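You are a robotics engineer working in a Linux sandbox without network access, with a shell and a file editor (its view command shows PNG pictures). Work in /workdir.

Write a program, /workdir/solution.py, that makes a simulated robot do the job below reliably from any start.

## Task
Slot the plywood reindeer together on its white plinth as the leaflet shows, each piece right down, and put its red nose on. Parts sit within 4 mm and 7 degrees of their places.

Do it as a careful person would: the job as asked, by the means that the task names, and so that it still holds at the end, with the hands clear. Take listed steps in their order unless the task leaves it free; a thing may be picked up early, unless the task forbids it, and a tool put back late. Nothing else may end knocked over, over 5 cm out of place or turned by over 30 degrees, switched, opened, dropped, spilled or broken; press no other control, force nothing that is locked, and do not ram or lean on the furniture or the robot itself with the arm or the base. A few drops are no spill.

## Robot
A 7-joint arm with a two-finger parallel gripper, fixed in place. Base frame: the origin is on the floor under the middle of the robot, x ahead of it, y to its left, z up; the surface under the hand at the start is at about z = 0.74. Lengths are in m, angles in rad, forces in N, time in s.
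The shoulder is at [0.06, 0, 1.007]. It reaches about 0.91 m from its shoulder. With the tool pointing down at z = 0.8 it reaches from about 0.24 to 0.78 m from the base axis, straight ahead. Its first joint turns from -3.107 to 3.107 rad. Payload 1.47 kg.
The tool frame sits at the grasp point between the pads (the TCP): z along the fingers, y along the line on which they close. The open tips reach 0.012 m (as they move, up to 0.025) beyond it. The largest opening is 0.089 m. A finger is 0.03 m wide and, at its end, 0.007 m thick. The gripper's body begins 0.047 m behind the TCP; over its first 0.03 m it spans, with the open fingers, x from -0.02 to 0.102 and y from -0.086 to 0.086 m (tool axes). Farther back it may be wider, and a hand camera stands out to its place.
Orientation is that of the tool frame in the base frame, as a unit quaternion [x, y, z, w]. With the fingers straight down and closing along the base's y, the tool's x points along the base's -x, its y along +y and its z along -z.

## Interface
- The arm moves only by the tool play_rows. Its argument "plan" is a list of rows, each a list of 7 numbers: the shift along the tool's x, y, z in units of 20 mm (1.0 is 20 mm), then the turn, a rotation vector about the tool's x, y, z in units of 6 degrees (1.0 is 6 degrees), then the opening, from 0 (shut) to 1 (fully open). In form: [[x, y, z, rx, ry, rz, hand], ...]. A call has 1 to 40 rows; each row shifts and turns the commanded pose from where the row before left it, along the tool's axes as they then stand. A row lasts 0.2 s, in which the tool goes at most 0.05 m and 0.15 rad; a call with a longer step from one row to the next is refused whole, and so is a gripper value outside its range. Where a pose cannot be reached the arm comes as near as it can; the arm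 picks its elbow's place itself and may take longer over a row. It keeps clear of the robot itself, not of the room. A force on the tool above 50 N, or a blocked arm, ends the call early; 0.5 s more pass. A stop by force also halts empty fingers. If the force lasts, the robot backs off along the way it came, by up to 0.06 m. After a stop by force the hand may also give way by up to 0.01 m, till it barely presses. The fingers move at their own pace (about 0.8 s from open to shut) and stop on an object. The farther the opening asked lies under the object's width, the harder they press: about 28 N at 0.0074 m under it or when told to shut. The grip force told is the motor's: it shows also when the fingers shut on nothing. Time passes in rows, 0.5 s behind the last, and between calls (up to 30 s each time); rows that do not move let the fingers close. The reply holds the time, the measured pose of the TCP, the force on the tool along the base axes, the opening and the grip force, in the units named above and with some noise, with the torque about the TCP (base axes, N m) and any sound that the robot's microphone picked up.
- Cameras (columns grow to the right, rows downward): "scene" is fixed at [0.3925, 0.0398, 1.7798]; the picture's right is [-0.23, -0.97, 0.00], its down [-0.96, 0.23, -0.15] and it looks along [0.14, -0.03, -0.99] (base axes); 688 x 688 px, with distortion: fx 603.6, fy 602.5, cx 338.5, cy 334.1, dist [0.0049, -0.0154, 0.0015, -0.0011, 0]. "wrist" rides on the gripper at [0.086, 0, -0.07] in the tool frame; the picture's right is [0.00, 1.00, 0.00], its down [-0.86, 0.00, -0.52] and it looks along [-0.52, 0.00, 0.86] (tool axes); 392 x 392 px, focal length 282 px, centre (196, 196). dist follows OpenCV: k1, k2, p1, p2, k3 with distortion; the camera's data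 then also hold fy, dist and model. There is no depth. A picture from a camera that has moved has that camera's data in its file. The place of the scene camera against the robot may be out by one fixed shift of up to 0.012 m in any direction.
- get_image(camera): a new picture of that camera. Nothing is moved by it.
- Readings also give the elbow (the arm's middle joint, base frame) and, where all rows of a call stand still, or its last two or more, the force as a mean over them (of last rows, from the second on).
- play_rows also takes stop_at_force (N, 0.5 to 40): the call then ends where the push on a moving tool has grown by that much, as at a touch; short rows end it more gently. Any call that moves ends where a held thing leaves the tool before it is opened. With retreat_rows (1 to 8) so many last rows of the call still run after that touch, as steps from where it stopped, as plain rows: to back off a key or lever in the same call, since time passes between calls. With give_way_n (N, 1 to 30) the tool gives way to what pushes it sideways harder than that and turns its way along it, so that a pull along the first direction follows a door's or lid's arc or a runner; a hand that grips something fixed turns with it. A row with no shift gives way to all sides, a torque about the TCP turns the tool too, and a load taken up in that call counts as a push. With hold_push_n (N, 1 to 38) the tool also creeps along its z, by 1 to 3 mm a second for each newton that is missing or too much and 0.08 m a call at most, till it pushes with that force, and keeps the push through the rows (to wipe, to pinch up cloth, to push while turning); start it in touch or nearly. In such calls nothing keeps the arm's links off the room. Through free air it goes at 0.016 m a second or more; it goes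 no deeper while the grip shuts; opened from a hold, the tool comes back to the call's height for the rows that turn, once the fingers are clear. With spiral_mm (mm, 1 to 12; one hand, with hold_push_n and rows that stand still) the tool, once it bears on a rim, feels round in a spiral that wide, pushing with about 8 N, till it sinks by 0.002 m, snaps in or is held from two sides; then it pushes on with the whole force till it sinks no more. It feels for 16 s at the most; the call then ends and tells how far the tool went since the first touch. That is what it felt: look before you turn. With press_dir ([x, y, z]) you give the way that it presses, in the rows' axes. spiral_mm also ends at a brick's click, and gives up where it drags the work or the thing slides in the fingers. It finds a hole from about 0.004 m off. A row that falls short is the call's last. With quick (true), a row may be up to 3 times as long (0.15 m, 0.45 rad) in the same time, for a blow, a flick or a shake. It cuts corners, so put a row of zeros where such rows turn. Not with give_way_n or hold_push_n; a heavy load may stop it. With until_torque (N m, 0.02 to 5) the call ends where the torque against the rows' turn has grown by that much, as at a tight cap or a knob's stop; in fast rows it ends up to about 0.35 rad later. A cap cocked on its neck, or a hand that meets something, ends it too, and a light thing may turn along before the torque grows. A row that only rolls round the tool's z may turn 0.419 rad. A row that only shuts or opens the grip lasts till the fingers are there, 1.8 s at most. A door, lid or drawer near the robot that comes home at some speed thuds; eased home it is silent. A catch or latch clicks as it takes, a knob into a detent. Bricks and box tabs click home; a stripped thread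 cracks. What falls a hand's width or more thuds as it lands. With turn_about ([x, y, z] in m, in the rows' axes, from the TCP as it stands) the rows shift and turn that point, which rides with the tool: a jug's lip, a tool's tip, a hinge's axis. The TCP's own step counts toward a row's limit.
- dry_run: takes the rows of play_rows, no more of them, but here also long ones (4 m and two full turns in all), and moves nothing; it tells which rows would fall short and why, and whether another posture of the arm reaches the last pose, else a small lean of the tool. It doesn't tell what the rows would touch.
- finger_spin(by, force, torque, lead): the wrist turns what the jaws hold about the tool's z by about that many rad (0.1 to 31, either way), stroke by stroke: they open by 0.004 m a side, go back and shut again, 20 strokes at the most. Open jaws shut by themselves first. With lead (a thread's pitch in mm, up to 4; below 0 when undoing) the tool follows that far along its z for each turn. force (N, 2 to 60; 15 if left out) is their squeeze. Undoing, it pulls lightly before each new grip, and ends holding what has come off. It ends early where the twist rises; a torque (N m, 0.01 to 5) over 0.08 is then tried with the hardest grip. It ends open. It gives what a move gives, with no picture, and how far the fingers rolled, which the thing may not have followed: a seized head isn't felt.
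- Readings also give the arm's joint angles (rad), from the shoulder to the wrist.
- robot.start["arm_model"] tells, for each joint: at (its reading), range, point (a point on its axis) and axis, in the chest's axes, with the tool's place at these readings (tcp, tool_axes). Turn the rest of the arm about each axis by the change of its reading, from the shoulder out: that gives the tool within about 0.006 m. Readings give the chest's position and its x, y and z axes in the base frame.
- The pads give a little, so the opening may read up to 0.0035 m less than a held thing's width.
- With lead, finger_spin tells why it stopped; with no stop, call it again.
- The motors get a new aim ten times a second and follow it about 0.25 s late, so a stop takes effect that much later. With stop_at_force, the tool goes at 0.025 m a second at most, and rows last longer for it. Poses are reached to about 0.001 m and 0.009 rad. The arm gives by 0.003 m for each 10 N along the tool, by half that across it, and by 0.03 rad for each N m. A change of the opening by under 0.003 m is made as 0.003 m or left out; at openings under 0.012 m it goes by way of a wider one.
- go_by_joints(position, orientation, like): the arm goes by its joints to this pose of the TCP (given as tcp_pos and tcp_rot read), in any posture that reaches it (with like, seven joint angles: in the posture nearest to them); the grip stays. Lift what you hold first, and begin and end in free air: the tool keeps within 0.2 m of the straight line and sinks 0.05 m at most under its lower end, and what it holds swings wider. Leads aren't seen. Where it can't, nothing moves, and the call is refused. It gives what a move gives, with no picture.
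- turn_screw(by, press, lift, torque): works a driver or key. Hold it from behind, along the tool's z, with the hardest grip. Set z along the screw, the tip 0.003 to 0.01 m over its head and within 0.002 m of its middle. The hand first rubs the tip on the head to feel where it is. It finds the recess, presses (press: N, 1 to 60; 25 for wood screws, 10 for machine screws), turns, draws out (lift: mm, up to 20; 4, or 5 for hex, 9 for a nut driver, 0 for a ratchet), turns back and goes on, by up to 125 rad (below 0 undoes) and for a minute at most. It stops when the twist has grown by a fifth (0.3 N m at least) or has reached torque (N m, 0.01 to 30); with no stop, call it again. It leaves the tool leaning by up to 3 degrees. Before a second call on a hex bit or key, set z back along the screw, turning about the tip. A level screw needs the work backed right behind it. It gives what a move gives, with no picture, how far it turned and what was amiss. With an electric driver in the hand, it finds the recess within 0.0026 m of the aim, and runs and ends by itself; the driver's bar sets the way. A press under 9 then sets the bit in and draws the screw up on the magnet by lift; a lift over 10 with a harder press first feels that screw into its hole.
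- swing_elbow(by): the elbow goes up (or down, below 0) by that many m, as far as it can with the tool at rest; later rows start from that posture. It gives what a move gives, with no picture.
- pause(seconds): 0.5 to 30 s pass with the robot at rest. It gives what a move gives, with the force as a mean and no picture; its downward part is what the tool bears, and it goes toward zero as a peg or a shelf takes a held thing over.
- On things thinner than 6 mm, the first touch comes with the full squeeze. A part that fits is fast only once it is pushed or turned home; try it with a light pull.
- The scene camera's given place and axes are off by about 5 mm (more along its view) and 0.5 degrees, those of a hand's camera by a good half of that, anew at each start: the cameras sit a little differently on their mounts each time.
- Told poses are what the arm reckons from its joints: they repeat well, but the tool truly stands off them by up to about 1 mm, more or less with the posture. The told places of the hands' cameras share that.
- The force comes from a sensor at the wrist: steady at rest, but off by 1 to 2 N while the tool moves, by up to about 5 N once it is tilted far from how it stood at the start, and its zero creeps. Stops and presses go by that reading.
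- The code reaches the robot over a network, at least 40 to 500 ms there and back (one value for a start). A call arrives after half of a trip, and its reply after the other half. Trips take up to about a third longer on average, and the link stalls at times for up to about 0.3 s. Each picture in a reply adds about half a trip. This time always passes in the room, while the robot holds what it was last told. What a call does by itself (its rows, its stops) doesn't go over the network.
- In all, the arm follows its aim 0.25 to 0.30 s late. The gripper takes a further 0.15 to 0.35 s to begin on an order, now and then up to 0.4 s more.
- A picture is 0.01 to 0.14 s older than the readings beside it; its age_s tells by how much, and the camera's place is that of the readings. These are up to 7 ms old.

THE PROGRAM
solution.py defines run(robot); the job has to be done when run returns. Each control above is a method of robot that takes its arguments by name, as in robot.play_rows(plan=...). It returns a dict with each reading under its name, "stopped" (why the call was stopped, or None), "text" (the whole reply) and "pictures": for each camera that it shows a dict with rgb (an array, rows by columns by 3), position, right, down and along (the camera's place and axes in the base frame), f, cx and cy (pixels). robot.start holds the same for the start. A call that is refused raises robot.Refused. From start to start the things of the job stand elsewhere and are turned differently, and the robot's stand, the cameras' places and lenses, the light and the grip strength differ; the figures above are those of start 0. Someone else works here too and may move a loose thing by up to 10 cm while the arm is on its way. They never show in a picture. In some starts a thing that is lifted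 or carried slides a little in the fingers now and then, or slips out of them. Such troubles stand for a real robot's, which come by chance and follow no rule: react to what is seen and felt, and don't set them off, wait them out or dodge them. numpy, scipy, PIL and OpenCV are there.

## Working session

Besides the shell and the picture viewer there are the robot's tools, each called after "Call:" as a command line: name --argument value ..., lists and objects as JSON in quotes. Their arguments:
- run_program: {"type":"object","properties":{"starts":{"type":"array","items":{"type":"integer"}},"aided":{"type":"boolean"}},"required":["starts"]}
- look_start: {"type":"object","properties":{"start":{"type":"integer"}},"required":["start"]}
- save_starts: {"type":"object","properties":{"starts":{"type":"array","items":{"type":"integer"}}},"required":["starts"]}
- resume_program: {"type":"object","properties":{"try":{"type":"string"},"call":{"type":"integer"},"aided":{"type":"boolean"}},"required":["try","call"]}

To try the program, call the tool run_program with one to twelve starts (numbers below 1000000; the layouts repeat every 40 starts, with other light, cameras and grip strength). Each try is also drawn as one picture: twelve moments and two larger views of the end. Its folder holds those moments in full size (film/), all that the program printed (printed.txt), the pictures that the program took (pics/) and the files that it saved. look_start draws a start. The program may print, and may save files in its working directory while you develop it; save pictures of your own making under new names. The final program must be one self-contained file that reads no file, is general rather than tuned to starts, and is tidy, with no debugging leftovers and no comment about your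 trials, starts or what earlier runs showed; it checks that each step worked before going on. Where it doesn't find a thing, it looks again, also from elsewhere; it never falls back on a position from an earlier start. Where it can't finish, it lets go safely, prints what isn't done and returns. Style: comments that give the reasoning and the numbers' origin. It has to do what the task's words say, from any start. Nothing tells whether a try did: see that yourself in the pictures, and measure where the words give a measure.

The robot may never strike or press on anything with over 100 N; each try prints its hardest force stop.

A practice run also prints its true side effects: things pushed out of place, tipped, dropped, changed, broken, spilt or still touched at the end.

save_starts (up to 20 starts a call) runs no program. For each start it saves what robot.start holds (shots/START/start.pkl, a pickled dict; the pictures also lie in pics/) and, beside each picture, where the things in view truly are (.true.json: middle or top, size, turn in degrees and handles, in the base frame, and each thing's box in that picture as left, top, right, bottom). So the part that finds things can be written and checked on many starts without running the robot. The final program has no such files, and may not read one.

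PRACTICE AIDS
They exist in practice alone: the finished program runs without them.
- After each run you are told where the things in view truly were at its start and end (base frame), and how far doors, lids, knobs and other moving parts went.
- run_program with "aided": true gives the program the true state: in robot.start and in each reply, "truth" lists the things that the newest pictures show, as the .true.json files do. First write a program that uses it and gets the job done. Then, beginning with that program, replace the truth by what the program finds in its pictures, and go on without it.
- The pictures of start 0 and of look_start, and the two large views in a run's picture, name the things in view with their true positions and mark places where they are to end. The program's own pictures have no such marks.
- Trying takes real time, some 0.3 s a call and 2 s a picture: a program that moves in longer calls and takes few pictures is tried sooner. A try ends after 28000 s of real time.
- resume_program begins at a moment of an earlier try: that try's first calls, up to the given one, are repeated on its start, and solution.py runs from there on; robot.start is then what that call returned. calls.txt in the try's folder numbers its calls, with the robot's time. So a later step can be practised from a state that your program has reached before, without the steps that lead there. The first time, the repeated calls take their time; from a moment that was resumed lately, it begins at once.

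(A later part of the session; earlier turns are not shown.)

```bash
cd /workdir && wc -l src/*.py && cat src/f_job.py
```

```text
   284 src/a_geom.py
   229 src/b_kit.py
   462 src/c_vision.py
   154 src/d_arm.py
   463 src/e_plan.py
   521 src/f_job.py
  2113 total


# --------------------------------------------------------------------------------------------------
# The job
# --------------------------------------------------------------------------------------------------

TABLE = 740.0  # roughly, as the task gives it; the board's height is measured
HIGH = TABLE + 360  # up here the hand is well over the reindeer and the leaflet (both 270 mm)
HOME = hand_pose((560, 0, HIGH), 180)
PARKED = hand_pose((430, 0, HIGH + 40), 180)  # a hand's breadth and more from the antlers
SURE = 0.55  # of a thing's edges, 0.7 to 0.95 agree with a right pose and under 0.45 with a wrong
GONE = 0.35  # with a smaller share, a thing is not where it was
TOUCH = 4.0  # N: twice the force reading's error while the tool moves
AIM = 10.0  # how far over the mouth of its slot a piece is aimed
# The slots' chamfers take in a piece that is 2 mm off, so a miss is tried again in such steps.
RETRIES = [(0, 0), (0, 0), (2, 0), (-2, 0), (0, 2), (0, -2)]
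STEPS = 80  # the job takes 16 steps if all goes well, and a slip adds two to five
PATIENCE = 8  # so many setbacks without a piece being lifted, and there is nothing left to try


class Job:
    def __init__(self, robot):
        self.arm = Arm(robot)
        self.board, self.plinth, self.pieces = make_kit()
        self.body, self.nose = self.pieces[2], self.pieces[-1]
        self.eyes = Eyes(self.board, [self.plinth, *self.pieces])
        self.seated = []
        self.surveys = 0
        self.unsure = True  # whether things may have moved since the last survey
        self.nose_stand = None  # where the nose stood at first, upright on a peg
        self.first_hold = None  # the picture of a piece just gripped, and its pose in the hand then
        self.setbacks = 0  # since a piece was last lifted
        self.failed = []  # holds at which taking a piece has just failed
        self.lifts = []  # the holds of all lifts since a piece was last seated

    def space(self, without=None, at_need=False):
        return Space(self.board, self.plinth, self.eyes.others(without), self.arm.shoulder, at_need)

    @property
    def held(self):
        return next((piece for piece in self.pieces if piece.held), None)

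    def route(self, goal):
        """A way round everything to goal, with the fingers as they are and whatever they hold."""
        piece = self.held
        load = apply(piece.pose, piece.skin) if piece else None
        return self.space(piece).route(self.arm.pose, goal, self.arm.width, load)

    def go(self, goal):
        self.untangle()
        path = self.route(goal)
        if path is None or not self.arm.can_follow(path):
            raise NoWay("there is no clear way")
        self.arm.follow(path)
        # Ways are planned with the elbow up, but the arm picks its place by itself.
        sag = self.space(self.held).posture(goal)[0][2] - self.arm.elbow[2]
        if sag > 60:
            self.arm.raise_elbow(sag)

    def rise(self):
        """Takes the hand up over everything; straight up and gently if it is hemmed in, and by the
        joints if one of them is at its end."""
        arm = self.arm
        if self.board.pose is None or arm.pose[2, 3] > HIGH - 20:
            return
        top = self.space(self.held).within_reach(raised(arm.pose, HIGH - arm.pose[2, 3]))
        path = self.route(top)
        try:
            if path:
                arm.follow(path)
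            elif arm.straight(top, 5, touch=2 * TOUCH):
                raise Setback("the hand is caught")
        except FellShort:
            arm.unfold(top)

    def go_home(self):
        self.rise()
        self.arm.unfold(HOME)

    def untangle(self):
        if self.arm.tangled and not self.held:
            self.go_home()

    # Looking --------------------------------------------------------------------------------------

    def survey(self):
        """Pictures of the whole work place from 460 mm up. The camera zigzags, since from places
        in one line a plate can look edge on in all pictures. Every other survey is taken from
        other places, to see what the last had hidden."""
        self.go_home()
        self.arm.grip(OPEN)
        self.surveys += 1
        pictures = []
        for index, y in enumerate(np.linspace(-400, 400, 6)):
            near = (index + self.surveys) % 2
            self.arm.unfold(view_pose((470 if near else 590, y, TABLE), 460, 180, 0))
            pictures.append(self.arm.picture())
        self.arm.unfold(HOME)
        return pictures

    def look_at(self, thing, count, pitches=(5, 25, 40, 55)):
        """Pictures from count places that show much of the thing and lie well apart. From 125 mm
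        before the thing, a pixel spans half a millimetre and the fingers stay clear of it."""
        arm, space, (points, areas) = self.arm, self.space(), thing.patches
        points, areas = apply(thing.pose, points), areas @ thing.pose[:3, :3].T
        distance = 125 + 1.1 * thing.shapes[0].radius
        places = lattice((distance, distance + 70), np.arange(0, 360, 30), pitches)
        views = np.array([view_pose(thing.place, *place) for place in places])
        strains = space.strain(views)
        usable = [i for i in np.flatnonzero(strains < np.inf)
                  if all(space.clear(views[i], opening, 20) for opening in (OPEN, 0))]
        views, eyes = views[usable], apply(views[usable], self.eyes.mount[:3, 3])
        others, outside = self.eyes.others(thing), points + 1.5 * unit(areas)
        shown = np.array([np.maximum(dot(areas, unit(eye - points)), 0)
                          @ ~self.eyes.hidden(view, outside, others) / norm(eye - thing.place)
                          for view, eye in zip(views, eyes)])
        worth = np.sqrt(shown / shown.max(initial=1e-9)) - 0.003 * strains[usable]
        pictures = []
        while len(pictures) < count and (worth > 0).any():
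            turns = abs(swing_and_spin(views)[1] - swing_and_spin(arm.pose)[1])
            best = np.where(worth > 0, worth * (1 - 0.002 * turns), -1).argmax()
            try:
                self.go(views[best])
            except NoWay:
                worth[best] = 0
                continue
            if arm.opening < OPEN:
                arm.grip(OPEN)  # so that the fingers are out of the picture's middle
            pictures.append(arm.picture())
            apart = angle_between(eyes - thing.place, eyes[best] - thing.place)
            worth = worth * ramp(apart, 10, 60)
        return pictures

    def find_plinth(self, pictures):
        """Finds the plinth anywhere on the board; what is built on it goes along."""
        eyes, plinth, before = self.eyes, self.plinth, self.plinth.pose
        eyes.find_slab(plinth, pictures, self.board.pose[2, 3] + PLINTH_HEIGHT)
        if eyes.fit([plinth], pictures, [5, 5, 10, 0.03, 0.03, 2], (8, 4, 2)) < SURE:
            plinth.pose = before
            raise Setback("cannot find the plinth")
        for piece in self.seated:
            piece.pose = plinth.pose @ inv(before) @ piece.pose
        self.board.pose[2, 3] = plinth.pose[2, 3] - PLINTH_HEIGHT

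    def search(self, piece, pictures, around=None):
        """Searches the pictures for the piece: at its seat, and all over the table or round about
        a point. The places tried are 7 mm apart, so that no 9 mm ply falls between them."""
        space, before = self.space(piece), piece.pose
        heights = space.table + np.arange(5, 250, 7)
        places = lattice(np.arange(200, 950, 7), np.arange(-750, 750, 7), heights)
        x, y, _ = apply(inv(self.board.pose), places).T
        keep = (abs(x) < TABLE_END) & ((y < 165) | (abs(x) > 310))  # not in the leaflet
        # Only the reindeer stands higher than the tallest piece.
        over_plinth = norm((places - self.plinth.place)[:, :2], axis=1) < 150
        keep &= (places[:, 2] < space.table + 130) | over_plinth
        if around is not None:
            keep &= norm(places - around, axis=1) < 130
        lots = self.eyes.guesses(piece, pictures, places[keep])
        if piece.parent is self.plinth or piece.parent in self.seated:
            lots.append(((piece.parent.pose @ piece.seat)[None], np.array([2, 2, 6, 4, 4, 2])))
        found = self.eyes.search(piece, pictures, lots, space.bears) > SURE
        piece.pose = piece.pose if found else before
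        return found

    def find_pieces(self, pictures):
        """Checks all pieces, and searches for those that are not where they were: the largest
        first, since a small one would also fit on a large one of its colour."""
        for piece in sorted(self.pieces, key=lambda piece: -len(piece.skin)):
            before = piece.pose
            there = before is not None and self.fit(piece, pictures, 1.5, 1, (3, 2)) > GONE
            piece.pose = before
            if not there:
                self.search(piece, pictures)
                self.seated = [other for other in self.seated if other is not piece]

    def get_bearings(self):
        """Calibrates the camera, and finds the board, the plinth and the pieces."""
        eyes, board = self.eyes, self.board
        pictures = self.survey()
        if eyes.calibrate(pictures) < SURE:
            raise Setback("cannot find the fingers in the pictures")
        eyes.find_slab(board, pictures, TABLE + BOARD_THICKNESS)
        eyes.balance_white(pictures)
        self.find_plinth(pictures)
        eyes.fit([board], pictures, [5, 5, 0.01, 0.01, 0.01, 2], (8, 4, 2))
        # What is fixed to the board shares its pose, and so follows when its height is corrected.
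        eyes.things.append(make_leaflet(board))
        self.find_pieces(pictures)
        eyes.things.append(make_racks(board, self.plinth, self.pieces))
        self.nose_stand = None if self.nose.pose is None else self.nose.place

    def look_round(self):
        if self.plinth.pose is None:
            return self.get_bearings()
        pictures = self.survey()
        if self.measure_reindeer(pictures) < GONE:
            self.find_plinth(pictures)
        self.find_pieces(pictures)

    def fit(self, piece, pictures, shift, turn, reaches=(4, 2)):
        """Fits a piece whose pose is known to about shift and turn. Gives the share of its edges
        that agree. The nose's outline does not tell how it is turned."""
        sigma = np.r_[np.broadcast_to(shift, 3), np.full(3, turn if piece.flat else 0.01)]
        return self.eyes.fit([piece], pictures, sigma, reaches, pose(piece.place))

    def refine(self, piece, pictures):
        return self.fit(piece, pictures, 3, 3, (8, 4, 2)) > SURE

    def measure_reindeer(self, pictures):
        """Fits what is built so far, as one; then the body alone, which has play on the legs."""
        fit, built = self.eyes.fit, [self.plinth, *self.seated]
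        agreement = fit(built, pictures, [1, 1, 0.7, 0.1, 0.1, 0.3], (4, 2))
        if self.body in self.seated:
            play = [0.7, 0.5, 0.3, 0.5, 0.2, 0.5]
            agreement = min(agreement, fit([self.body], pictures, play, (3, 2)))
        self.board.pose[2, 3] = self.plinth.pose[2, 3] - PLINTH_HEIGHT
        return agreement

    def measure(self, piece, pictures):
        """Whether the piece is in the pictures, about where it was thought to be."""
        if norm((piece.place - self.plinth.place)[:2]) < 150:
            self.measure_reindeer(pictures)
        if not self.refine(piece, pictures):
            return False
        # A piece that fell may have jostled its neighbours.
        for other in self.missing:
            before = other.pose
            near = before is not None and norm(other.place - piece.place) < 100
            if near and other is not piece and not self.refine(other, pictures):
                other.pose = before
        # A plate that lies flat tells the height of the floor just there, for the fingertips' sake.
        error = self.space(piece).heights(piece.place[None])[0] - PLY / 2
        if abs(error) < 4 and abs(piece.pose[2, 1]) > 0.998:
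            self.board.pose[2, 3] += error
        return True

    def locate(self, piece):
        """Measures the piece from close by. If it is not there, searches round about, and looks
        again from more sides."""
        for count in () if piece.pose is None else (2, 4, 4):
            pictures, expected = self.look_at(piece, count), piece.place
            if self.measure(piece, pictures):
                return
            if not (pictures and self.search(piece, pictures, expected)) and count > 2:
                break
        piece.pose = None
        raise Setback(f"cannot find the {piece.name}")

    def is_seated(self, piece):
        """Right down (1.5 mm), and well within the 4 mm and 7 degrees that the task allows."""
        error = inv(piece.parent.pose @ piece.seat @ piece.twins) @ piece.pose
        shift = apply(error, piece.middle) - piece.middle
        turn = norm(twist_of(error)[:, 3:], axis=1) * piece.flat
        return ((norm(shift, axis=1) < 3) & (shift[:, 2] < 1.5) & (turn < 5)).any()

    def note_hold(self, piece):
        """Looks how a piece that was just gripped sits in the fingers. If they have closed on a
        plate's thickness, they have turned its faces in line with the pads."""
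        if piece.flat and self.arm.width < PLY + 1:
            pads, normal = pose((0, 0, fingertip(PLY) - 5)), piece.pose[:3, 1]
            turn = turn_between(normal, np.array([0, np.copysign(1, normal[1]), 0]))
            piece.pose = pads @ twisted([0, 0, 0, *turn]) @ inv(pads) @ piece.pose
            piece.pose[1, 3] = 0
        picture = self.arm.picture()
        self.fit_in_hand(piece, picture)
        self.first_hold = picture, piece.pose

    def track(self, piece):
        """Looks how the held piece sits in the fingers now, and gives the picture."""
        picture = self.arm.picture()
        first_picture, piece.pose = self.first_hold
        piece.pose = self.eyes.find_slide(piece, first_picture, picture) @ piece.pose
        self.fit_in_hand(piece, picture)
        return picture

    def fit_in_hand(self, piece, picture):
        """Only a plate that is held by its edges shows well enough to be moved far by the fit."""
        play = 1.5 if piece.flat and self.arm.width > PLY + 3 else 0.15
        turn = np.array([0.4, 1.5 * play, 0.4]) * (1 if piece.flat else 0.01)
        return self.eyes.fit([piece], [picture], [play, 0.5, play, *turn], about=pose((0, 0, 15)))

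    def has_slid(self, piece):
        """Whether the held piece no longer looks as it should, or some point of it has slid by over
        8 mm. Farther than that, a slide is not measured well enough to find a slot."""
        before = apply(piece.pose, piece.skin)
        agreement = self.fit_in_hand(piece, self.track(piece))
        return agreement < GONE or norm(apply(piece.pose, piece.skin) - before, axis=1).max() > 8

    # Handling -------------------------------------------------------------------------------------

    def choose(self, piece, planner):
        """The best transfer for which there is a clear way that the arm can follow, if any."""
        space = self.space()
        for transfer in islice(planner.transfers(), 25):
            grip, opening = transfer.grip, transfer.grip.width + GAP
            start, end = piece.pose @ grip.pose, transfer.target @ grip.pose
            there = space.route(self.arm.pose, space.gate(start, opening), opening)
            onward = there and planner.space.route(
                pose(planner.lift) @ start, raised(end, self.hover(piece, transfer)),
                grip.width, apply(inv(grip.pose), piece.skin))
            last = raised(end, transfer.short)
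            if onward and self.arm.can_follow([*there, start, start, *onward, last]):
                return transfer
        return None

    @staticmethod
    def hover(piece, transfer):
        return piece.travel + HOVER if transfer.seats else HOVER

    def take(self, piece, grip, lift):
        """Grips the piece and lifts it. Gives whether it sits in the fingers as planned."""
        arm = self.arm
        self.failed.append(grip.hold)
        arm.grip(grip.width + GAP)
        gate = inv(piece.pose) @ self.space().gate(piece.pose @ grip.pose, arm.opening)
        self.go(piece.pose @ gate)
        # The arm's own error changes with its posture, so the last look is taken from here.
        if self.fit(piece, [arm.picture()], [0.7, 0.7, 0.4], 0.5) < GONE:
            raise Setback(f"lost sight of the {piece.name}")
        goal = piece.pose @ grip.pose
        arm.straight(piece.pose @ gate)
        if arm.straight(goal, 5, touch=1.5 * TOUCH):
            # Close to the goal, it is the table under the fingertips: they come just off it.
            if norm(arm.pose[:3, 3] - goal[:3, 3]) > 3:
                raise Setback("the fingers met something on their way in")
            arm.straight(raised(arm.pose, 1))
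        arm.grip(0)
        play = 2 if grip.width == PLY else 6  # the pads give up to 3.5 mm on edges and on the ball
        if not PLY - 2 < arm.width < grip.width + play:
            raise Setback(f"the fingers closed to {arm.width:.0f} mm, not {grip.width:.0f}")
        # The pads draw the piece into their middle.
        off = (inv(arm.pose) @ goal)[:3, 3] * [1, 0, 1]
        piece.pose, piece.held = pose(off) @ inv(grip.pose), True
        self.note_hold(piece)
        width = arm.width
        arm.straight(pose(lift) @ arm.pose, 6)
        if arm.width < width - 1:  # it was wedged, and has turned as it came free
            self.note_hold(piece)
        self.setbacks, self.failed = 0, []
        self.lifts.append(grip.hold)
        return arm.width > grip.width - play

    def push(self, piece, planner):
        """Gently pushes a piece that cannot be gripped where it lies."""
        arm, self.failed, self.lifts = self.arm, [], []
        arm.grip(0)
        for start, end in islice(planner.pushes(), 10):
            with suppress(NoWay):
                self.go(self.space().gate(start, 0))
                if arm.straight(start, 5, touch=1.5 * TOUCH):
                    raise Setback("the fingers met something on their way in")
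                arm.straight(end, 3, touch=2 * TOUCH)
                piece.pose = pose((arm.pose - start)[:3, 3] * [1, 1, 0]) @ piece.pose
                return self.withdraw()
        raise Setback(f"there is no room to take the {piece.name}")

    def move(self, piece, transfer, lift):
        """Takes the piece to the transfer's target. But one that stood upright and slides far as it
        is lifted is let down again where it stood, to be taken anew; twice at most for one hold."""
        place, grip = piece.pose, transfer.grip
        may_return = grip.width == PLY and place[2, 2] > 0.99 and self.lifts.count(grip.hold) < 2
        if not self.take(piece, grip, lift):
            return
        if self.has_slid(piece) and may_return:
            self.arm.straight(pose(-lift) @ self.arm.pose, 3, touch=TOUCH)
            self.release(piece, place)
        else:
            self.deliver(piece, transfer)

    def deliver(self, piece, transfer):
        self.go(raised(transfer.target @ inv(piece.pose), self.hover(piece, transfer)))
        (self.insert if transfer.seats else self.set_down)(piece, transfer)

    def lower(self, goal, lowest):
        """Goes down over goal till the piece touches, but no lower than lowest."""
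        return self.arm.straight(raised(goal, lowest[2, 3] - goal[2, 3]), 3, touch=TOUCH)

    def insert(self, piece, transfer):
        """Lowers the piece into its slot, gently; after a miss it looks and tries again."""
        def is_in():
            """Two crossed slots guide the piece both ways only when it is well past half way.
            From there, as in a mortise or on the peg, it slides home by its own weight."""
            return arm.pose[2, 3] - goal[2, 3] < max(piece.travel / 2 - 3, 5)

        arm, twin = self.arm, inv(piece.parent.pose @ piece.seat) @ transfer.target
        arm.straight(raised(arm.pose, AIM - HOVER), 5, touch=TOUCH)
        for offset in RETRIES:
            if self.measure_reindeer([self.track(piece)]) < GONE:
                raise Setback("the reindeer is not as it was")
            seat = piece.parent.pose @ pose((*offset, 0)) @ piece.seat @ twin
            goal = seat @ inv(piece.pose)
            arm.straight(raised(goal, piece.travel + 5), 5, touch=TOUCH)
            # A piece can only have slid down, so it touches before the hand is as low as planned.
            touched = self.lower(goal, raised(seat @ transfer.grip.pose, transfer.short))
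            # The mortises have no chamfer. Feeling round would twist a piece held off its middle.
            if touched and not is_in() and piece.kind == "legs":
                arm.feel_for_hole()
            if is_in() or not touched:
                return self.release(piece, seat)
            arm.straight(raised(arm.pose, AIM), 5)
        raise Setback(f"cannot get the {piece.name} to go in")

    def set_down(self, piece, transfer):
        self.track(piece)
        goal = transfer.target @ inv(piece.pose)
        self.arm.straight(raised(goal, LIFT), 5, touch=TOUCH)
        lowest = raised(transfer.target @ transfer.grip.pose, transfer.short - 0.5)
        touched = self.lower(goal, lowest)
        self.release(piece, raised(self.arm.pose @ piece.pose, 0 if touched else -transfer.short))

    def release(self, piece, place):
        piece.pose, piece.held = place, False
        self.withdraw()

    def withdraw(self):
        """Lets go of whatever is between the fingers, and draws the hand back along them."""
        arm = self.arm
        if arm.opening < arm.width - 2:
            arm.grip(arm.width + GAP)
        arm.straight(self.space().gate(arm.pose, arm.opening), 10)

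    def put_aside(self, piece):
        """Sets a held piece down on the bare table, upright if that can be, to be taken anew."""
        self.go_home()
        self.track(piece)
        grips, planner = [Grip(inv(piece.pose), self.arm.width)], Planner(piece, self.space(piece))
        stands = [transfer for transfer in planner.ways_to_rest(grips, planner.resting(pose()))
                  if transfer.short == 0]
        for transfer in (*stands[:3], *planner.ways_to_set_down(grips, HOME @ piece.pose)):
            with suppress(NoWay):
                return self.deliver(piece, transfer)
        raise Setback(f"there is no room to set the {piece.name} down")

    def back_off(self, setback):
        """Notes whether the piece is lost, and takes an empty hand out of the way."""
        piece, self.unsure = self.held, True
        self.setbacks += 1
        if piece and (isinstance(setback, Slipped) or self.arm.width < PLY / 2):
            piece.pose, piece.held = None, False
        if not self.held and self.plinth.pose is not None and self.arm.pose[2, 3] < HIGH - 20:
            with suppress(Setback):
                self.withdraw()

    # Step by step ---------------------------------------------------------------------------------

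    @property
    def missing(self):
        return [piece for piece in self.pieces if piece not in self.seated]

    def advance(self, piece):
        """Ticks the piece off if it is seen to be in its seat; else moves it there, or nearer."""
        self.locate(piece)
        if self.is_seated(piece):
            self.seated.append(piece)
            self.lifts = []
            return
        if not piece.flat and (self.nose_stand is None or norm(piece.place - self.nose_stand) > 6):
            # Off its stand the nose may lie anyhow, and its flat shows best from low down.
            pictures = self.look_at(piece, 2) + self.look_at(piece, 4, pitches=(55, 68))
            self.eyes.find_axis(piece, pictures)
        self.untangle()
        # A hold that has been used three times leads nowhere.
        failed = self.failed + [hold for hold in self.lifts if self.lifts.count(hold) >= 3]
        for at_need in (False, True):
            planner = Planner(piece, self.space(piece, at_need), failed)
            transfer = self.choose(piece, planner)
            if transfer:
                break
        if transfer is None:
            self.push(piece, planner)
        else:
            self.move(piece, transfer, planner.lift)

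    def inspect(self):
        """Looks at the whole reindeer once more, since a piece may have moved an earlier one."""
        pictures = self.look_at(self.body, 3)
        self.measure_reindeer(pictures)
        for piece in self.pieces:
            if self.fit(piece, pictures, 1, 1) < GONE or not self.is_seated(piece):
                self.seated.remove(piece)
        return not self.missing

    def step(self):
        """Does the next thing that is due. Gives whether the reindeer is finished."""
        if self.held:
            self.put_aside(self.held)
        elif self.unsure:
            self.look_round()
            self.unsure = False
        elif self.missing:
            self.advance(self.missing[0])
        else:
            return self.inspect()
        return False

    def finish(self):
        """Leaves the hand empty and clear of everything."""
        with suppress(Setback):
            if self.held:
                self.put_aside(self.held)
        with suppress(Setback):
            self.rise()
            self.arm.unfold(PARKED)


def run(robot):
    job = Job(robot)
    for _ in range(STEPS):
        try:
            if job.step():
                break
        except Setback as setback:
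            print(f"Setback: {setback}")
            job.back_off(setback)
            if job.setbacks == PATIENCE:
                break
    job.finish()
    if job.missing:
        print("Not done. Not in place:", ", ".join(piece.name for piece in job.missing))
    else:
        print("The reindeer is finished.")
```

```bash
cd /workdir && cat src/e_plan.py
```

```text
# --------------------------------------------------------------------------------------------------
# Planning: where the hand has room, how to take a piece, and where to put it
# --------------------------------------------------------------------------------------------------

# The hand behind the fingers, as boxes in the tool frame: palm, body, a block opposite the camera,
# the camera, its bracket, and the wrist. Measured in scene pictures, with 3 mm added all round.
HAND = np.array([((-25, 25), (-53, 53), (-90, -46)), ((-40, 40), (-53, 53), (-163, -87)),
                 ((-61, -27), (-23, 23), (-138, -82)), ((69, 120), (-20, 20), (-108, -65)),
                 ((34, 93), (-9, 9), (-143, -82)), ((-51, 51), (-51, 51), (-293, -157))])
GAP = 9.0  # how much wider than a piece the fingers open; more would not fit beside its neighbours
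STANDOFF = 40.0  # the straight way to and from a grip, about the length of the pads
LIFT = 25.0  # the straight way up from where a piece lies; rails and pegs are 12 mm high at most
HOVER = 40.0  # a carried piece comes no nearer to its slot at speed, since it may have slid down


@dataclass(eq=False)
class Grip:
    pose: np.ndarray  # the tool's, in the piece's frame
    width: float
    cost: float = 0  # all costs are counted in degrees of lean that would be as unwelcome
    hold: tuple = ()  # the same for grips that take the piece at the same place


@dataclass
class Transfer:
    grip: Grip
    target: np.ndarray  # the piece's pose at the end
    short: float  # how far over that it is let go
    seats: bool  # whether the target is its seat


def hand_limits(opening, margin, sweep=0.0):
    """Lower and upper corners of the hand's boxes, grown by margin and backward by sweep."""
    limits = np.vstack([finger_limits(opening), HAND]) + [-margin, margin]
    return limits[..., 0] - [0, 0, sweep], limits[..., 1]


def any_inside(points, low, high):
    near = points[((points > low.min(0)) & (points < high.max(0))).all(1)][:, None]
    return ((near > low) & (near < high)).all(2).any()


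def pinch(width, lean, depth):
    """The tool's pose for a pinch at the origin of a frame whose z points down and whose y is the
    closing line. The pads' lowest corner is depth under the origin, and the strip of the pads that
    is level with the origin is centred on it."""
    pad = apply(pose(y=-lean), lattice(np.linspace(-15, 15, 31), [0], np.linspace(-25, 0, 26)))
    down = depth - pad[:, 2].max()
    middle = pad[abs(pad[:, 2] + down) < 3, 0].mean()
    return pose((-middle, 0, down), y=-lean) @ pose((0, 0, -fingertip(width)))


# Near the table the hand can lean 60 degrees with the camera on top, and 30 with it underneath.
LEANS = (0, -15, 15, -22, 22, -30, 30, -45, -60)


@cache
def plate_grips(piece):
    """Grips by the faces, from any side; and by the edges, which can turn a lying piece upright."""
    # Each face grip is turned about a point of the pads, 10 mm behind the tips.
    hands = [pose(y=turn) @ hand_pose((0, 0, fingertip(PLY) - 10), yaw)
             for turn, yaw in lattice(np.arange(-180, 180, 10), (0, 180))]
    holds = [(x, z + 10, 6 * rank) for rank, (x, z) in enumerate(FACE_HOLDS[piece.kind])]
    holds += [(x, z, 80) for x, y, z in piece.patches[0][::2] if y < 0]  # at need, anywhere
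    grips = [Grip(pose((x, 0, z)) @ T, PLY, cost, (x, z)) for x, z, cost in holds for T in hands]
    for rank, (x, z, direction, width, play) in enumerate(EDGE_HOLDS[piece.kind]):
        # The tips stop 1.5 or 3 mm short of the far face, which may lie on the table.
        pinches = [(pinch(width, lean, PLY / 2 - short), 40 + 10 * rank + 8 * short)
                   for lean in LEANS for short in (1.5, 3)]
        for face, flip, shift in lattice((-90, 90), (0, 180), spaced(-play, play, 4)):
            frame = pose((x, 0, z), y=-direction, x=face, z=90 + flip) @ pose((shift, 0, 0))
            grips += [Grip(frame @ T, width, cost + 2 * abs(shift), (x, z, direction))
                      for T, cost in pinches]
    return grips


def ball_grips(piece):
    """Grips from all round. A pad on the flat, which spans 36 degrees round the axis, would turn
    the nose in the fingers; so the closing line should keep 50 degrees off the axis."""
    width, grips = 2 * NOSE.radius, []
    for yaw, lean in lattice(np.arange(0, 360, 15), LEANS):
        frame = inv(piece.pose) @ hand_pose(piece.place, yaw, lean)
        on_flat = abs(frame[2, 1]) > np.cos(np.radians(50))
        for x, depth in BALL_HOLDS:
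            T = frame @ pose((x, 0, depth - fingertip(width)))
            cost = 1.5 * abs(x) + 6 * (7 - depth) + 200 * on_flat
            grips.append(Grip(T, width, cost, (yaw % 180,)))
    return grips


def rough_grips(piece):
    """For a plate that is caught in an odd attitude: the hand comes from above and closes on any
    part that it can get round. The pads then turn the plate in line with them."""
    grips, attitudes = [], lattice(np.arange(0, 360, 20), (0, -25, 25))
    for hold, (yaw, lean) in product(piece.patches[0][::3], attitudes):
        point = apply(piece.pose, hold)
        T = inv(piece.pose) @ hand_pose(point, yaw, lean) @ pose((0, 0, 4 - fingertip(PLY)))
        x, y, z = apply(inv(T), piece.skin).T
        y = y[(abs(x) < 16) & (z < fingertip(PLY))]  # what lies between the pads
        if PLY < np.ptp(y) < 35:
            cost = 2 * np.ptp(y) + 0.5 * norm((point - piece.place)[:2])
            centred = T @ pose((0, (y.min() + y.max()) / 2, 0))
            grips.append(Grip(centred, np.ptp(y), cost, tuple(hold)))
    return grips


class Space:
    """The free space among the known things, with one of them left out."""

    def __init__(self, board, plinth, things, shoulder, at_need=False):
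        cloud = np.vstack([apply(thing.pose, thing.skin) for thing in (board, *things)])
        self.cloud = cloud[np.argsort(cloud[:, 2])]
        self.tree = cKDTree(self.cloud, balanced_tree=False, compact_nodes=False)
        self.board, self.plinth, self.shoulder, self.at_need = board, plinth, shoulder, at_need
        self.table = board.pose[2, 3] - BOARD_THICKNESS

    def heights(self, points):
        """How high the points are over what lies under them: the table, the board or the plinth."""
        heights = points[:, 2] - self.table
        for slab in (self.board, self.plinth):
            local = apply(inv(slab.pose), points)
            over = (abs(local[:, :2]) < slab.shapes[0].high).all(1)
            heights = np.where(over, local[:, 2], heights)
        return heights

    def gaps(self, points, most):
        """How near each point is to anything, up to most."""
        gaps, _ = self.tree.query(points, distance_upper_bound=most)
        return np.minimum(gaps, np.minimum(points[:, 2] - self.table, most))

    def gap(self, points, most):
        return self.gaps(points, most).min()

    def bears(self, piece):
        """Whether the piece could rest where it is thought to be, neither sunk in nor afloat,
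        allowing for the error of pictures from afar."""
        points = apply(piece.pose, piece.skin)
        return (self.heights(points) < -5).mean() < 0.15 and self.gap(points, 15) < 15

    def posture(self, T):
        """With the elbow up: the elbow, the wrist joint, how much reach is left, and the wrist's
        bend and roll. From the arm's model: the links are 298 and 351 mm long, the forearm's axis
        is 12.75 degrees off its link, and the wrist joint is 247 behind and 76 beside the TCP."""
        def across(v, axis):
            return unit(v - dot(v, axis)[..., None] * axis)

        z = T[..., :3, 2]
        point = T[..., :3, 3] - 247 * z - self.shoulder
        forearm = unit(unit(point) - 0.5 * UP)
        for _ in range(3):
            wrist = point - 76 * across(forearm, z)
            span = norm(wrist, axis=-1, keepdims=True)
            line, above = unit(wrist), across(UP, unit(wrist))
            angle = np.arccos(np.clip((351 ** 2 + span ** 2 - 298 ** 2) / (2 * 351 * span), -1, 1))
            slope = angle + np.radians(12.75)
            forearm = np.cos(slope) * line - np.sin(slope) * above
        elbow = wrist + 351 * (np.sin(angle) * above - np.cos(angle) * line)
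        reach, bend = 298 + 351 - span[..., 0], angle_between(forearm, z)
        roll = angle_between(across(z, forearm), -across(line + above, forearm))
        return elbow + self.shoulder, wrist + self.shoulder, reach, bend, roll

    def strain(self, T):
        """How awkward a pose is, in degrees of lean. It is infinite where the arm would be nearly
        stretched out or folded up; and, unless there is need, where the wrist is nearly straight
        or rolled far, since the elbow then has to swing wide for a small move."""
        _, _, reach, bend, roll = self.posture(T)
        swing, spin = swing_and_spin(T)
        awkward, total = 60 if self.at_need else np.inf, 0.05 * abs(spin)
        # For each measure: where it begins to matter, its limit, and the cost there and beyond.
        for value, easy, limit, cost, beyond in ((reach, 32, 6, 45, np.inf),
                                                 (reach, 440, 510, 45, np.inf),
                                                 (bend, 35, 15, 50, awkward),
                                                 (roll, 75, 120, 45, awkward),
                                                 (abs(spin), 120, 160, 40, np.inf),
                                                 (norm(swing, axis=-1), 0, 95, 57, np.inf)):
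            share = ramp(value, easy, limit)
            total = total + np.where(share < 1, share * cost, beyond)
        return total

    def clear(self, T, opening, margin, sweep=0.0):
        """Whether hand and forearm stay margin away from everything, and over this table."""
        low, high = hand_limits(opening, margin, sweep)
        corners = apply(T, np.where(lattice(*[(0, 1)] * 3)[:, None], high, low).reshape(-1, 3))
        lowest = corners[:, 2].min()
        # With the elbow out of place, the wrist joint may hang under a leaning hand.
        hanging = T[2, 3] - 247 * T[2, 2] - 76 * norm(T[:2, 2]) - 60
        aside = abs(apply(inv(self.board.pose), corners)[:, 0]).max()
        if min(lowest, hanging) < self.table or aside > TABLE_END:
            return False
        points = self.cloud[np.searchsorted(self.cloud[:, 2], lowest):]
        if any_inside(apply(inv(T), points), low, high):
            return False
        # The wrist joint's housing is up to 75 mm thick from its middle, the forearm less.
        elbow, wrist, *_ = self.posture(T)
        return self.gap(np.linspace(wrist, elbow, 7)[:5], 110) > 75 + margin

    def within_reach(self, T):
        """The pose, drawn in toward the shoulder as far as is needed."""
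        while self.posture(T)[2] < 15:
            T = pose(10 * unit(self.shoulder - T[:3, 3]) * [1, 1, 0]) @ T
        return T

    def gate(self, T, opening):
        """The pose drawn back along the fingers till the hand is 8 mm clear of everything, or as
        far as it has room to. Between there and T the hand moves straight and slowly."""
        for back in range(10, 160, 10):
            farther = T @ pose((0, 0, -10))
            enough = self.clear(T, opening, 8) or not self.clear(farther, opening, 0)
            if (enough and back > STANDOFF) or self.posture(farther)[2] < 3:
                break
            T = farther
        return T

    def route(self, start, goal, opening, load=None):
        """The lowest way, up, across and down, that keeps 25 mm from everything once it is away
        from its ends, or less if it must; None if there is none. load: a held piece's points in
        the tool frame."""
        def passable(T):
            away = min(norm(T[:3, 3] - start[:3, 3]) - 6, norm(T[:3, 3] - goal[:3, 3]))
            margin = np.clip(0.5 * away, -3, most)
            return (self.posture(T)[2] > 2 and self.clear(T, opening, margin)
                    and (load is None or margin <= 0 or self.gap(apply(T, load), margin) == margin))

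        def free(a, b):
            path = between(a, b, 12)  # tried in a scattered order, which finds a hindrance sooner
            return all(passable(T) for first in range(5) for T in path[first::5])

        def corner(end, height):
            """Straight over an end if that can be reached from it, else off to one side."""
            slants = np.array([(0, 0, 1), (0, -0.4, 1), (0, 0.4, 1), (-0.4, 0, 1), (0.4, 0, 1)])
            shifts = slants * (height - end[2, 3])
            corners = (self.within_reach(pose(shift) @ end) for shift in shifts)
            return next((T for T in corners if free(end, T)), None)

        def through(*stops):
            """Each leg ends with two rows at rest, or the lagging arm would cut the corner."""
            step = 1.5 * most + 5 if load is None else most + 5
            return [T for a, b in zip(stops, stops[1:]) for T in (*between(a, b, step), b, b)][:-2]

        top = max(start[2, 3], goal[2, 3])
        for most in (25, 12, 5, 2):
            if free(start, goal):
                return through(start, goal)
            for height in np.arange(top, max(top + 1, self.table + 400), 30):
                a, b = corner(start, height), corner(goal, height)
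                if a is not None and b is not None and free(a, b):
                    return through(start, a, b, goal)
        return None


class Planner:
    """Lists ways to move one piece nearer to its seat, the best first."""

    def __init__(self, piece, space, failed=()):
        """failed: holds that are not to be used."""
        self.piece, self.space, self.failed = piece, space, failed
        self.grips = plate_grips(piece) if piece.flat else ball_grips(piece)
        self.seats = piece.parent.pose @ piece.seat @ piece.twins
        self.fits, self.takes = {}, {}

    def slides(self, way, most):
        """Shifts along way, 5 mm apart, as far as the piece goes without running into anything.
        One that is stuck in a slot seems a little sunk in already; that may not get worse."""
        def sunk(shift):
            return (self.space.gaps(core + shift, 2) < 2).sum()

        core = apply(self.piece.pose, self.piece.core)
        limit, shifts = 1.5 * sunk(0) + 1, np.outer(range(5, most + 1, 5), way)
        return [shifts[0], *takewhile(lambda shift: sunk(shift) <= limit, shifts[1:])]

    @cached_property
    def lift(self):
        """The shift that gets the piece 6 mm clear of everything, or as clear as can be: straight
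        up, which is a long way if it is stuck in a slot, or else aslant from under an overhang."""
        skin, options = apply(self.piece.pose, self.piece.skin), []
        for way in unit(np.vstack([UP, circle(0.6, 12) + UP, circle(3, 12) + UP])):
            options += [(self.space.gap(skin + shift, 6), -abs(norm(shift) - LIFT), shift)
                        for shift in self.slides(way, 75)]
            gap, _, shift = max(options, key=lambda option: option[:2])
            if gap == 6:
                break
        return shift

    def sorted_grips(self, grips, *places):
        """(cost, grip, places) for each pick of one pose from each stack of places, the cheapest
        first. Each 20 mm that the piece has to go count as a degree of lean."""
        if not grips:
            return
        poses, costs = np.array([g.pose for g in grips]), np.array([g.cost for g in grips], float)
        for stack in places:
            strains = self.space.strain((stack[None] @ poses[:, None]).reshape(-1, 4, 4))
            strains = strains.reshape(len(grips), *[1] * (costs.ndim - 1), -1)
            far = norm(apply(stack, self.piece.middle) - self.piece.place, axis=1)
            costs = costs[..., None] + strains + far / 20
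        for flat in np.argsort(costs, None)[:np.isfinite(costs).sum()]:
            index, *picks = np.unravel_index(flat, costs.shape)
            if self.fits_hand(grips[index]):
                picked = (stack[pick] for stack, pick in zip(places, picks))
                yield costs.flat[flat], grips[index], *picked

    def fits_hand(self, grip):
        """Whether the open hand gets round the piece without touching it."""
        if grip not in self.fits:
            points = apply(inv(grip.pose), self.piece.skin)
            self.fits[grip] = not any_inside(points, *hand_limits(grip.width + GAP, 1.0, STANDOFF))
        return self.fits[grip] or self.piece.held

    def can_take(self, grip, place, lift):
        """Whether the hand has room to come in, close, and lift the piece from place. The margins
        are as small as the error of a close look, and the hand goes in with a light touch."""
        key, T, clear = (grip, place.tobytes()), place @ grip.pose, self.space.clear
        if key not in self.takes:
            self.takes[key] = (grip.hold not in self.failed
                               and clear(T, grip.width, 0.6)
                               and clear(T, grip.width + GAP, 0.6, STANDOFF)
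                               and clear(pose(lift) @ T, grip.width, 1.0)
                               and self.space.strain(T @ pose((0, 0, -STANDOFF))) < np.inf)
        return self.takes[key]

    def shortfall(self, grip, target, seats):
        """How far over target the hand must let go to have room; None if that is too far. In a
        slot, the piece slides the rest of the way if it is 9 mm in. Elsewhere it may drop 8 mm,
        unless it would topple or roll away; or farther, if it is in the hand already."""
        def has_room(height):
            T = raised(target @ grip.pose, height)
            return clear(T, grip.width, margin) and clear(T, grip.width + GAP, margin, STANDOFF)

        clear, margin = self.space.clear, 1.2 if seats else 0.6
        drop = LIFT if self.piece.held else 8 if self.piece.flat and target[2, 2] < 0.99 else 0
        most, top = (self.piece.travel - 9, self.piece.travel + HOVER) if seats else (drop, LIFT)
        above = [raised(target @ grip.pose, height) for height in spaced(most, top, 12)]
        if not (has_room(most) and self.space.strain(above[-1]) < np.inf
                and all(clear(T, grip.width, margin) for T in above)):
            return None
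        return next(height for height in spaced(0, most, 2) if has_room(height))

    def resting(self, attitude):
        """Poses of the piece on the bare table, 85 mm before the board. It leans as it does in the
        given pose, and is turned about the upright in steps of 15 degrees."""
        spots = lattice((-300, -150, 0, 150, 300), [-235], [-BOARD_THICKNESS])
        turns = twisted([(*spot, 0, 0, yaw) for spot in apply(self.space.board.pose, spots)
                         for yaw in range(0, 360, 15)])
        foot = apply(attitude, self.piece.middle)
        foot[2] = apply(attitude, self.piece.skin)[:, 2].min()
        return turns @ pose(-foot) @ attitude

    def transfers(self):
        """To its seat if that can be done; else into a better attitude; else just into the open."""
        def usable(grips):
            return [grip for _, grip, _ in self.sorted_grips(grips, here[None])
                    if self.can_take(grip, here, self.lift)]

        here = self.piece.pose
        # The nose goes onto its peg only from an upright stand, where its axis is known exactly.
        if self.piece.flat or angle_between(here[:3, 2], UP) < 10:
            yield from self.ways_to_seat(here[None])
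        takes = usable(self.grips)
        if takes and self.piece.flat:
            yield from self.ways_to_lay_out(takes[:300])
        elif takes:
            yield from self.ways_to_right(takes)
        yield from self.ways_to_set_down(takes, here)
        if self.piece.flat and abs(here[2, 1]) < 0.97:  # more than 14 degrees off lying flat
            yield from self.ways_to_set_down(usable(rough_grips(self.piece)), here)

    def ways_to_seat(self, here):
        """Each millimetre that the piece is left to slide by itself counts 1.2 degrees of lean."""
        found = []
        for cost, grip, place, seat in self.sorted_grips(self.grips, here, self.seats):
            takeable = self.can_take(grip, place, self.lift)
            short = self.shortfall(grip, seat, True) if takeable else None
            if short is not None:
                found.append((cost + 1.2 * short, Transfer(grip, seat, short, True)))
                found.sort(key=lambda way: way[0])
            while found and found[0][0] <= cost:
                yield found.pop(0)[1]
        yield from (transfer for _, transfer in found)

    def ways_to_lay_out(self, takes):
        """A plate is put in the open, turned so that it can go on from there: stood up, to be taken
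        to its seat by the faces; or laid flat, to be seated or stood up by the edges."""
        stands = self.resting(pose())
        flats = np.vstack([self.resting(pose(x=face)) for face in (-90, 90)])
        faces = [grip for grip in self.grips if grip.width == PLY]
        edges = [grip for grip in self.grips if grip.width > PLY]
        for rests, grips, ends in ((stands, faces, self.seats), (flats, edges, self.seats),
                                   (flats, edges, stands[::7])):
            onward, tried = [], set()  # the best grips for going on, and the rests that suit them
            for _, grip, end in self.sorted_grips(grips, ends):
                if (len(onward) < 30 and grip not in onward
                        and self.shortfall(grip, end, ends is self.seats) is not None):
                    onward.append(grip)
            for _, grip, rest in self.sorted_grips(onward, rests):
                if rest.tobytes() not in tried and self.can_take(grip, rest, LIFT * UP):
                    tried.add(rest.tobytes())
                    yield from islice(self.ways_to_rest(takes, rest[None]), 2)

    def ways_to_right(self, takes):
        """The nose is set down as near upright as the hand can turn it: within 30 degrees it
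        rights itself, else the next transfer goes on from where it settles."""
        options = []
        for grip, lean in product(takes, LEANS):
            hand = hand_pose((0, 0, 0), 0, lean)
            turn = hand @ inv(grip.pose)
            pads = apply(hand, [(x, 0, fingertip(grip.width)) for x in (-15, 15)])
            if pads[:, 2].min() > apply(turn, self.piece.skin)[:, 2].min() + 1:
                effort = self.space.strain(self.piece.pose @ grip.pose) + 0.6 * abs(lean)
                tilt = max(angle_between(turn[:3, 2], UP), 8)
                options.append((3 * tilt + effort + grip.cost, grip, turn))
        for _, grip, turn in sorted(options, key=lambda option: option[0])[:60]:
            yield from islice(self.ways_to_rest([grip], self.resting(turn)), 1)

    def ways_to_set_down(self, grips, place):
        """The piece is moved into the open as it is, to settle there as it will. But a plate that
        could stay standing on a wrong edge is leant over, so that it comes to lie flat."""
        choices = [self.resting(place)]
        if self.piece.flat and place[2, 2] < 0.98 and abs(place[2, 1]) < 0.5:
            leans = np.array([40, -40]) - np.degrees(np.arcsin(place[2, 1]))
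            turns = twisted(np.outer(leans, np.r_[0, 0, 0, unit(np.cross(place[:3, 1], UP))]))
            choices.insert(0, np.vstack([self.resting(turn @ place) for turn in turns]))
        for rests, grip in product(choices, grips):
            yield from islice(self.ways_to_rest([grip], rests), 2)

    def ways_to_rest(self, grips, rests):
        """Those rests where the hand has room and the piece is 10 mm clear of other things."""
        for _, grip, rest in self.sorted_grips(grips, rests):
            short = self.shortfall(grip, rest, False)
            skin = apply(raised(rest, 12), self.piece.skin)
            if short is not None and self.space.gap(skin, 10) == 10:
                yield Transfer(grip, rest, short, False)

    def shoves(self):
        """Level shifts that would give the piece more room overhead, the best first."""
        def room(shift):
            return sum(self.space.gaps(skin[::5] + shift + height * UP, height).mean()
                       for height in (15, 35, 70))

        skin = apply(self.piece.pose, self.piece.skin)
        shifts = [shift for way in circle(1, 16) for shift in self.slides(way, 60)[2:]]
        gains = np.array([room(shift) - room(0) - norm(shift) / 10 for shift in shifts])
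        return [shifts[index] for index in np.argsort(-gains) if gains[index] > 0]

    def pushes(self):
        """Where no grip has room, the shut fingers push the piece toward the open, their lowest
        corner 2 mm over the floor, or over a bar. Gives the tool's poses before and after."""
        skin, hands = apply(self.piece.pose, self.piece.skin), []
        heights = [height for height in (2, 11.5) if height < 0.7 * np.ptp(skin[:, 2])]
        attitudes = lattice(heights, range(0, 360, 30), (0, -30, 30, -45, -60))
        for height, yaw, lean in attitudes:
            corner = np.array([15 * np.sign(lean), 0, fingertip(0)])
            T = hand_pose(self.piece.place, yaw, lean) @ pose(-corner)
            hands.append(raised(T, skin[:, 2].min() + height - self.piece.place[2]))
        costs = self.space.strain(np.array(hands)) + 20 * attitudes[:, 0]
        for shift, index in product(self.shoves(), np.argsort(costs)[:np.isfinite(costs).sum()]):
            start, back = hands[index], pose(-3 * unit(shift))
            while any_inside(apply(inv(start), skin), *hand_limits(0, 2, STANDOFF)):
                start = back @ start
            end = pose(shift) @ inv(back) @ start
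            path = start, end, *between(start, end, 8)
            if all(self.space.clear(T, 0, 0.8, STANDOFF) for T in path):
                yield start, end
```

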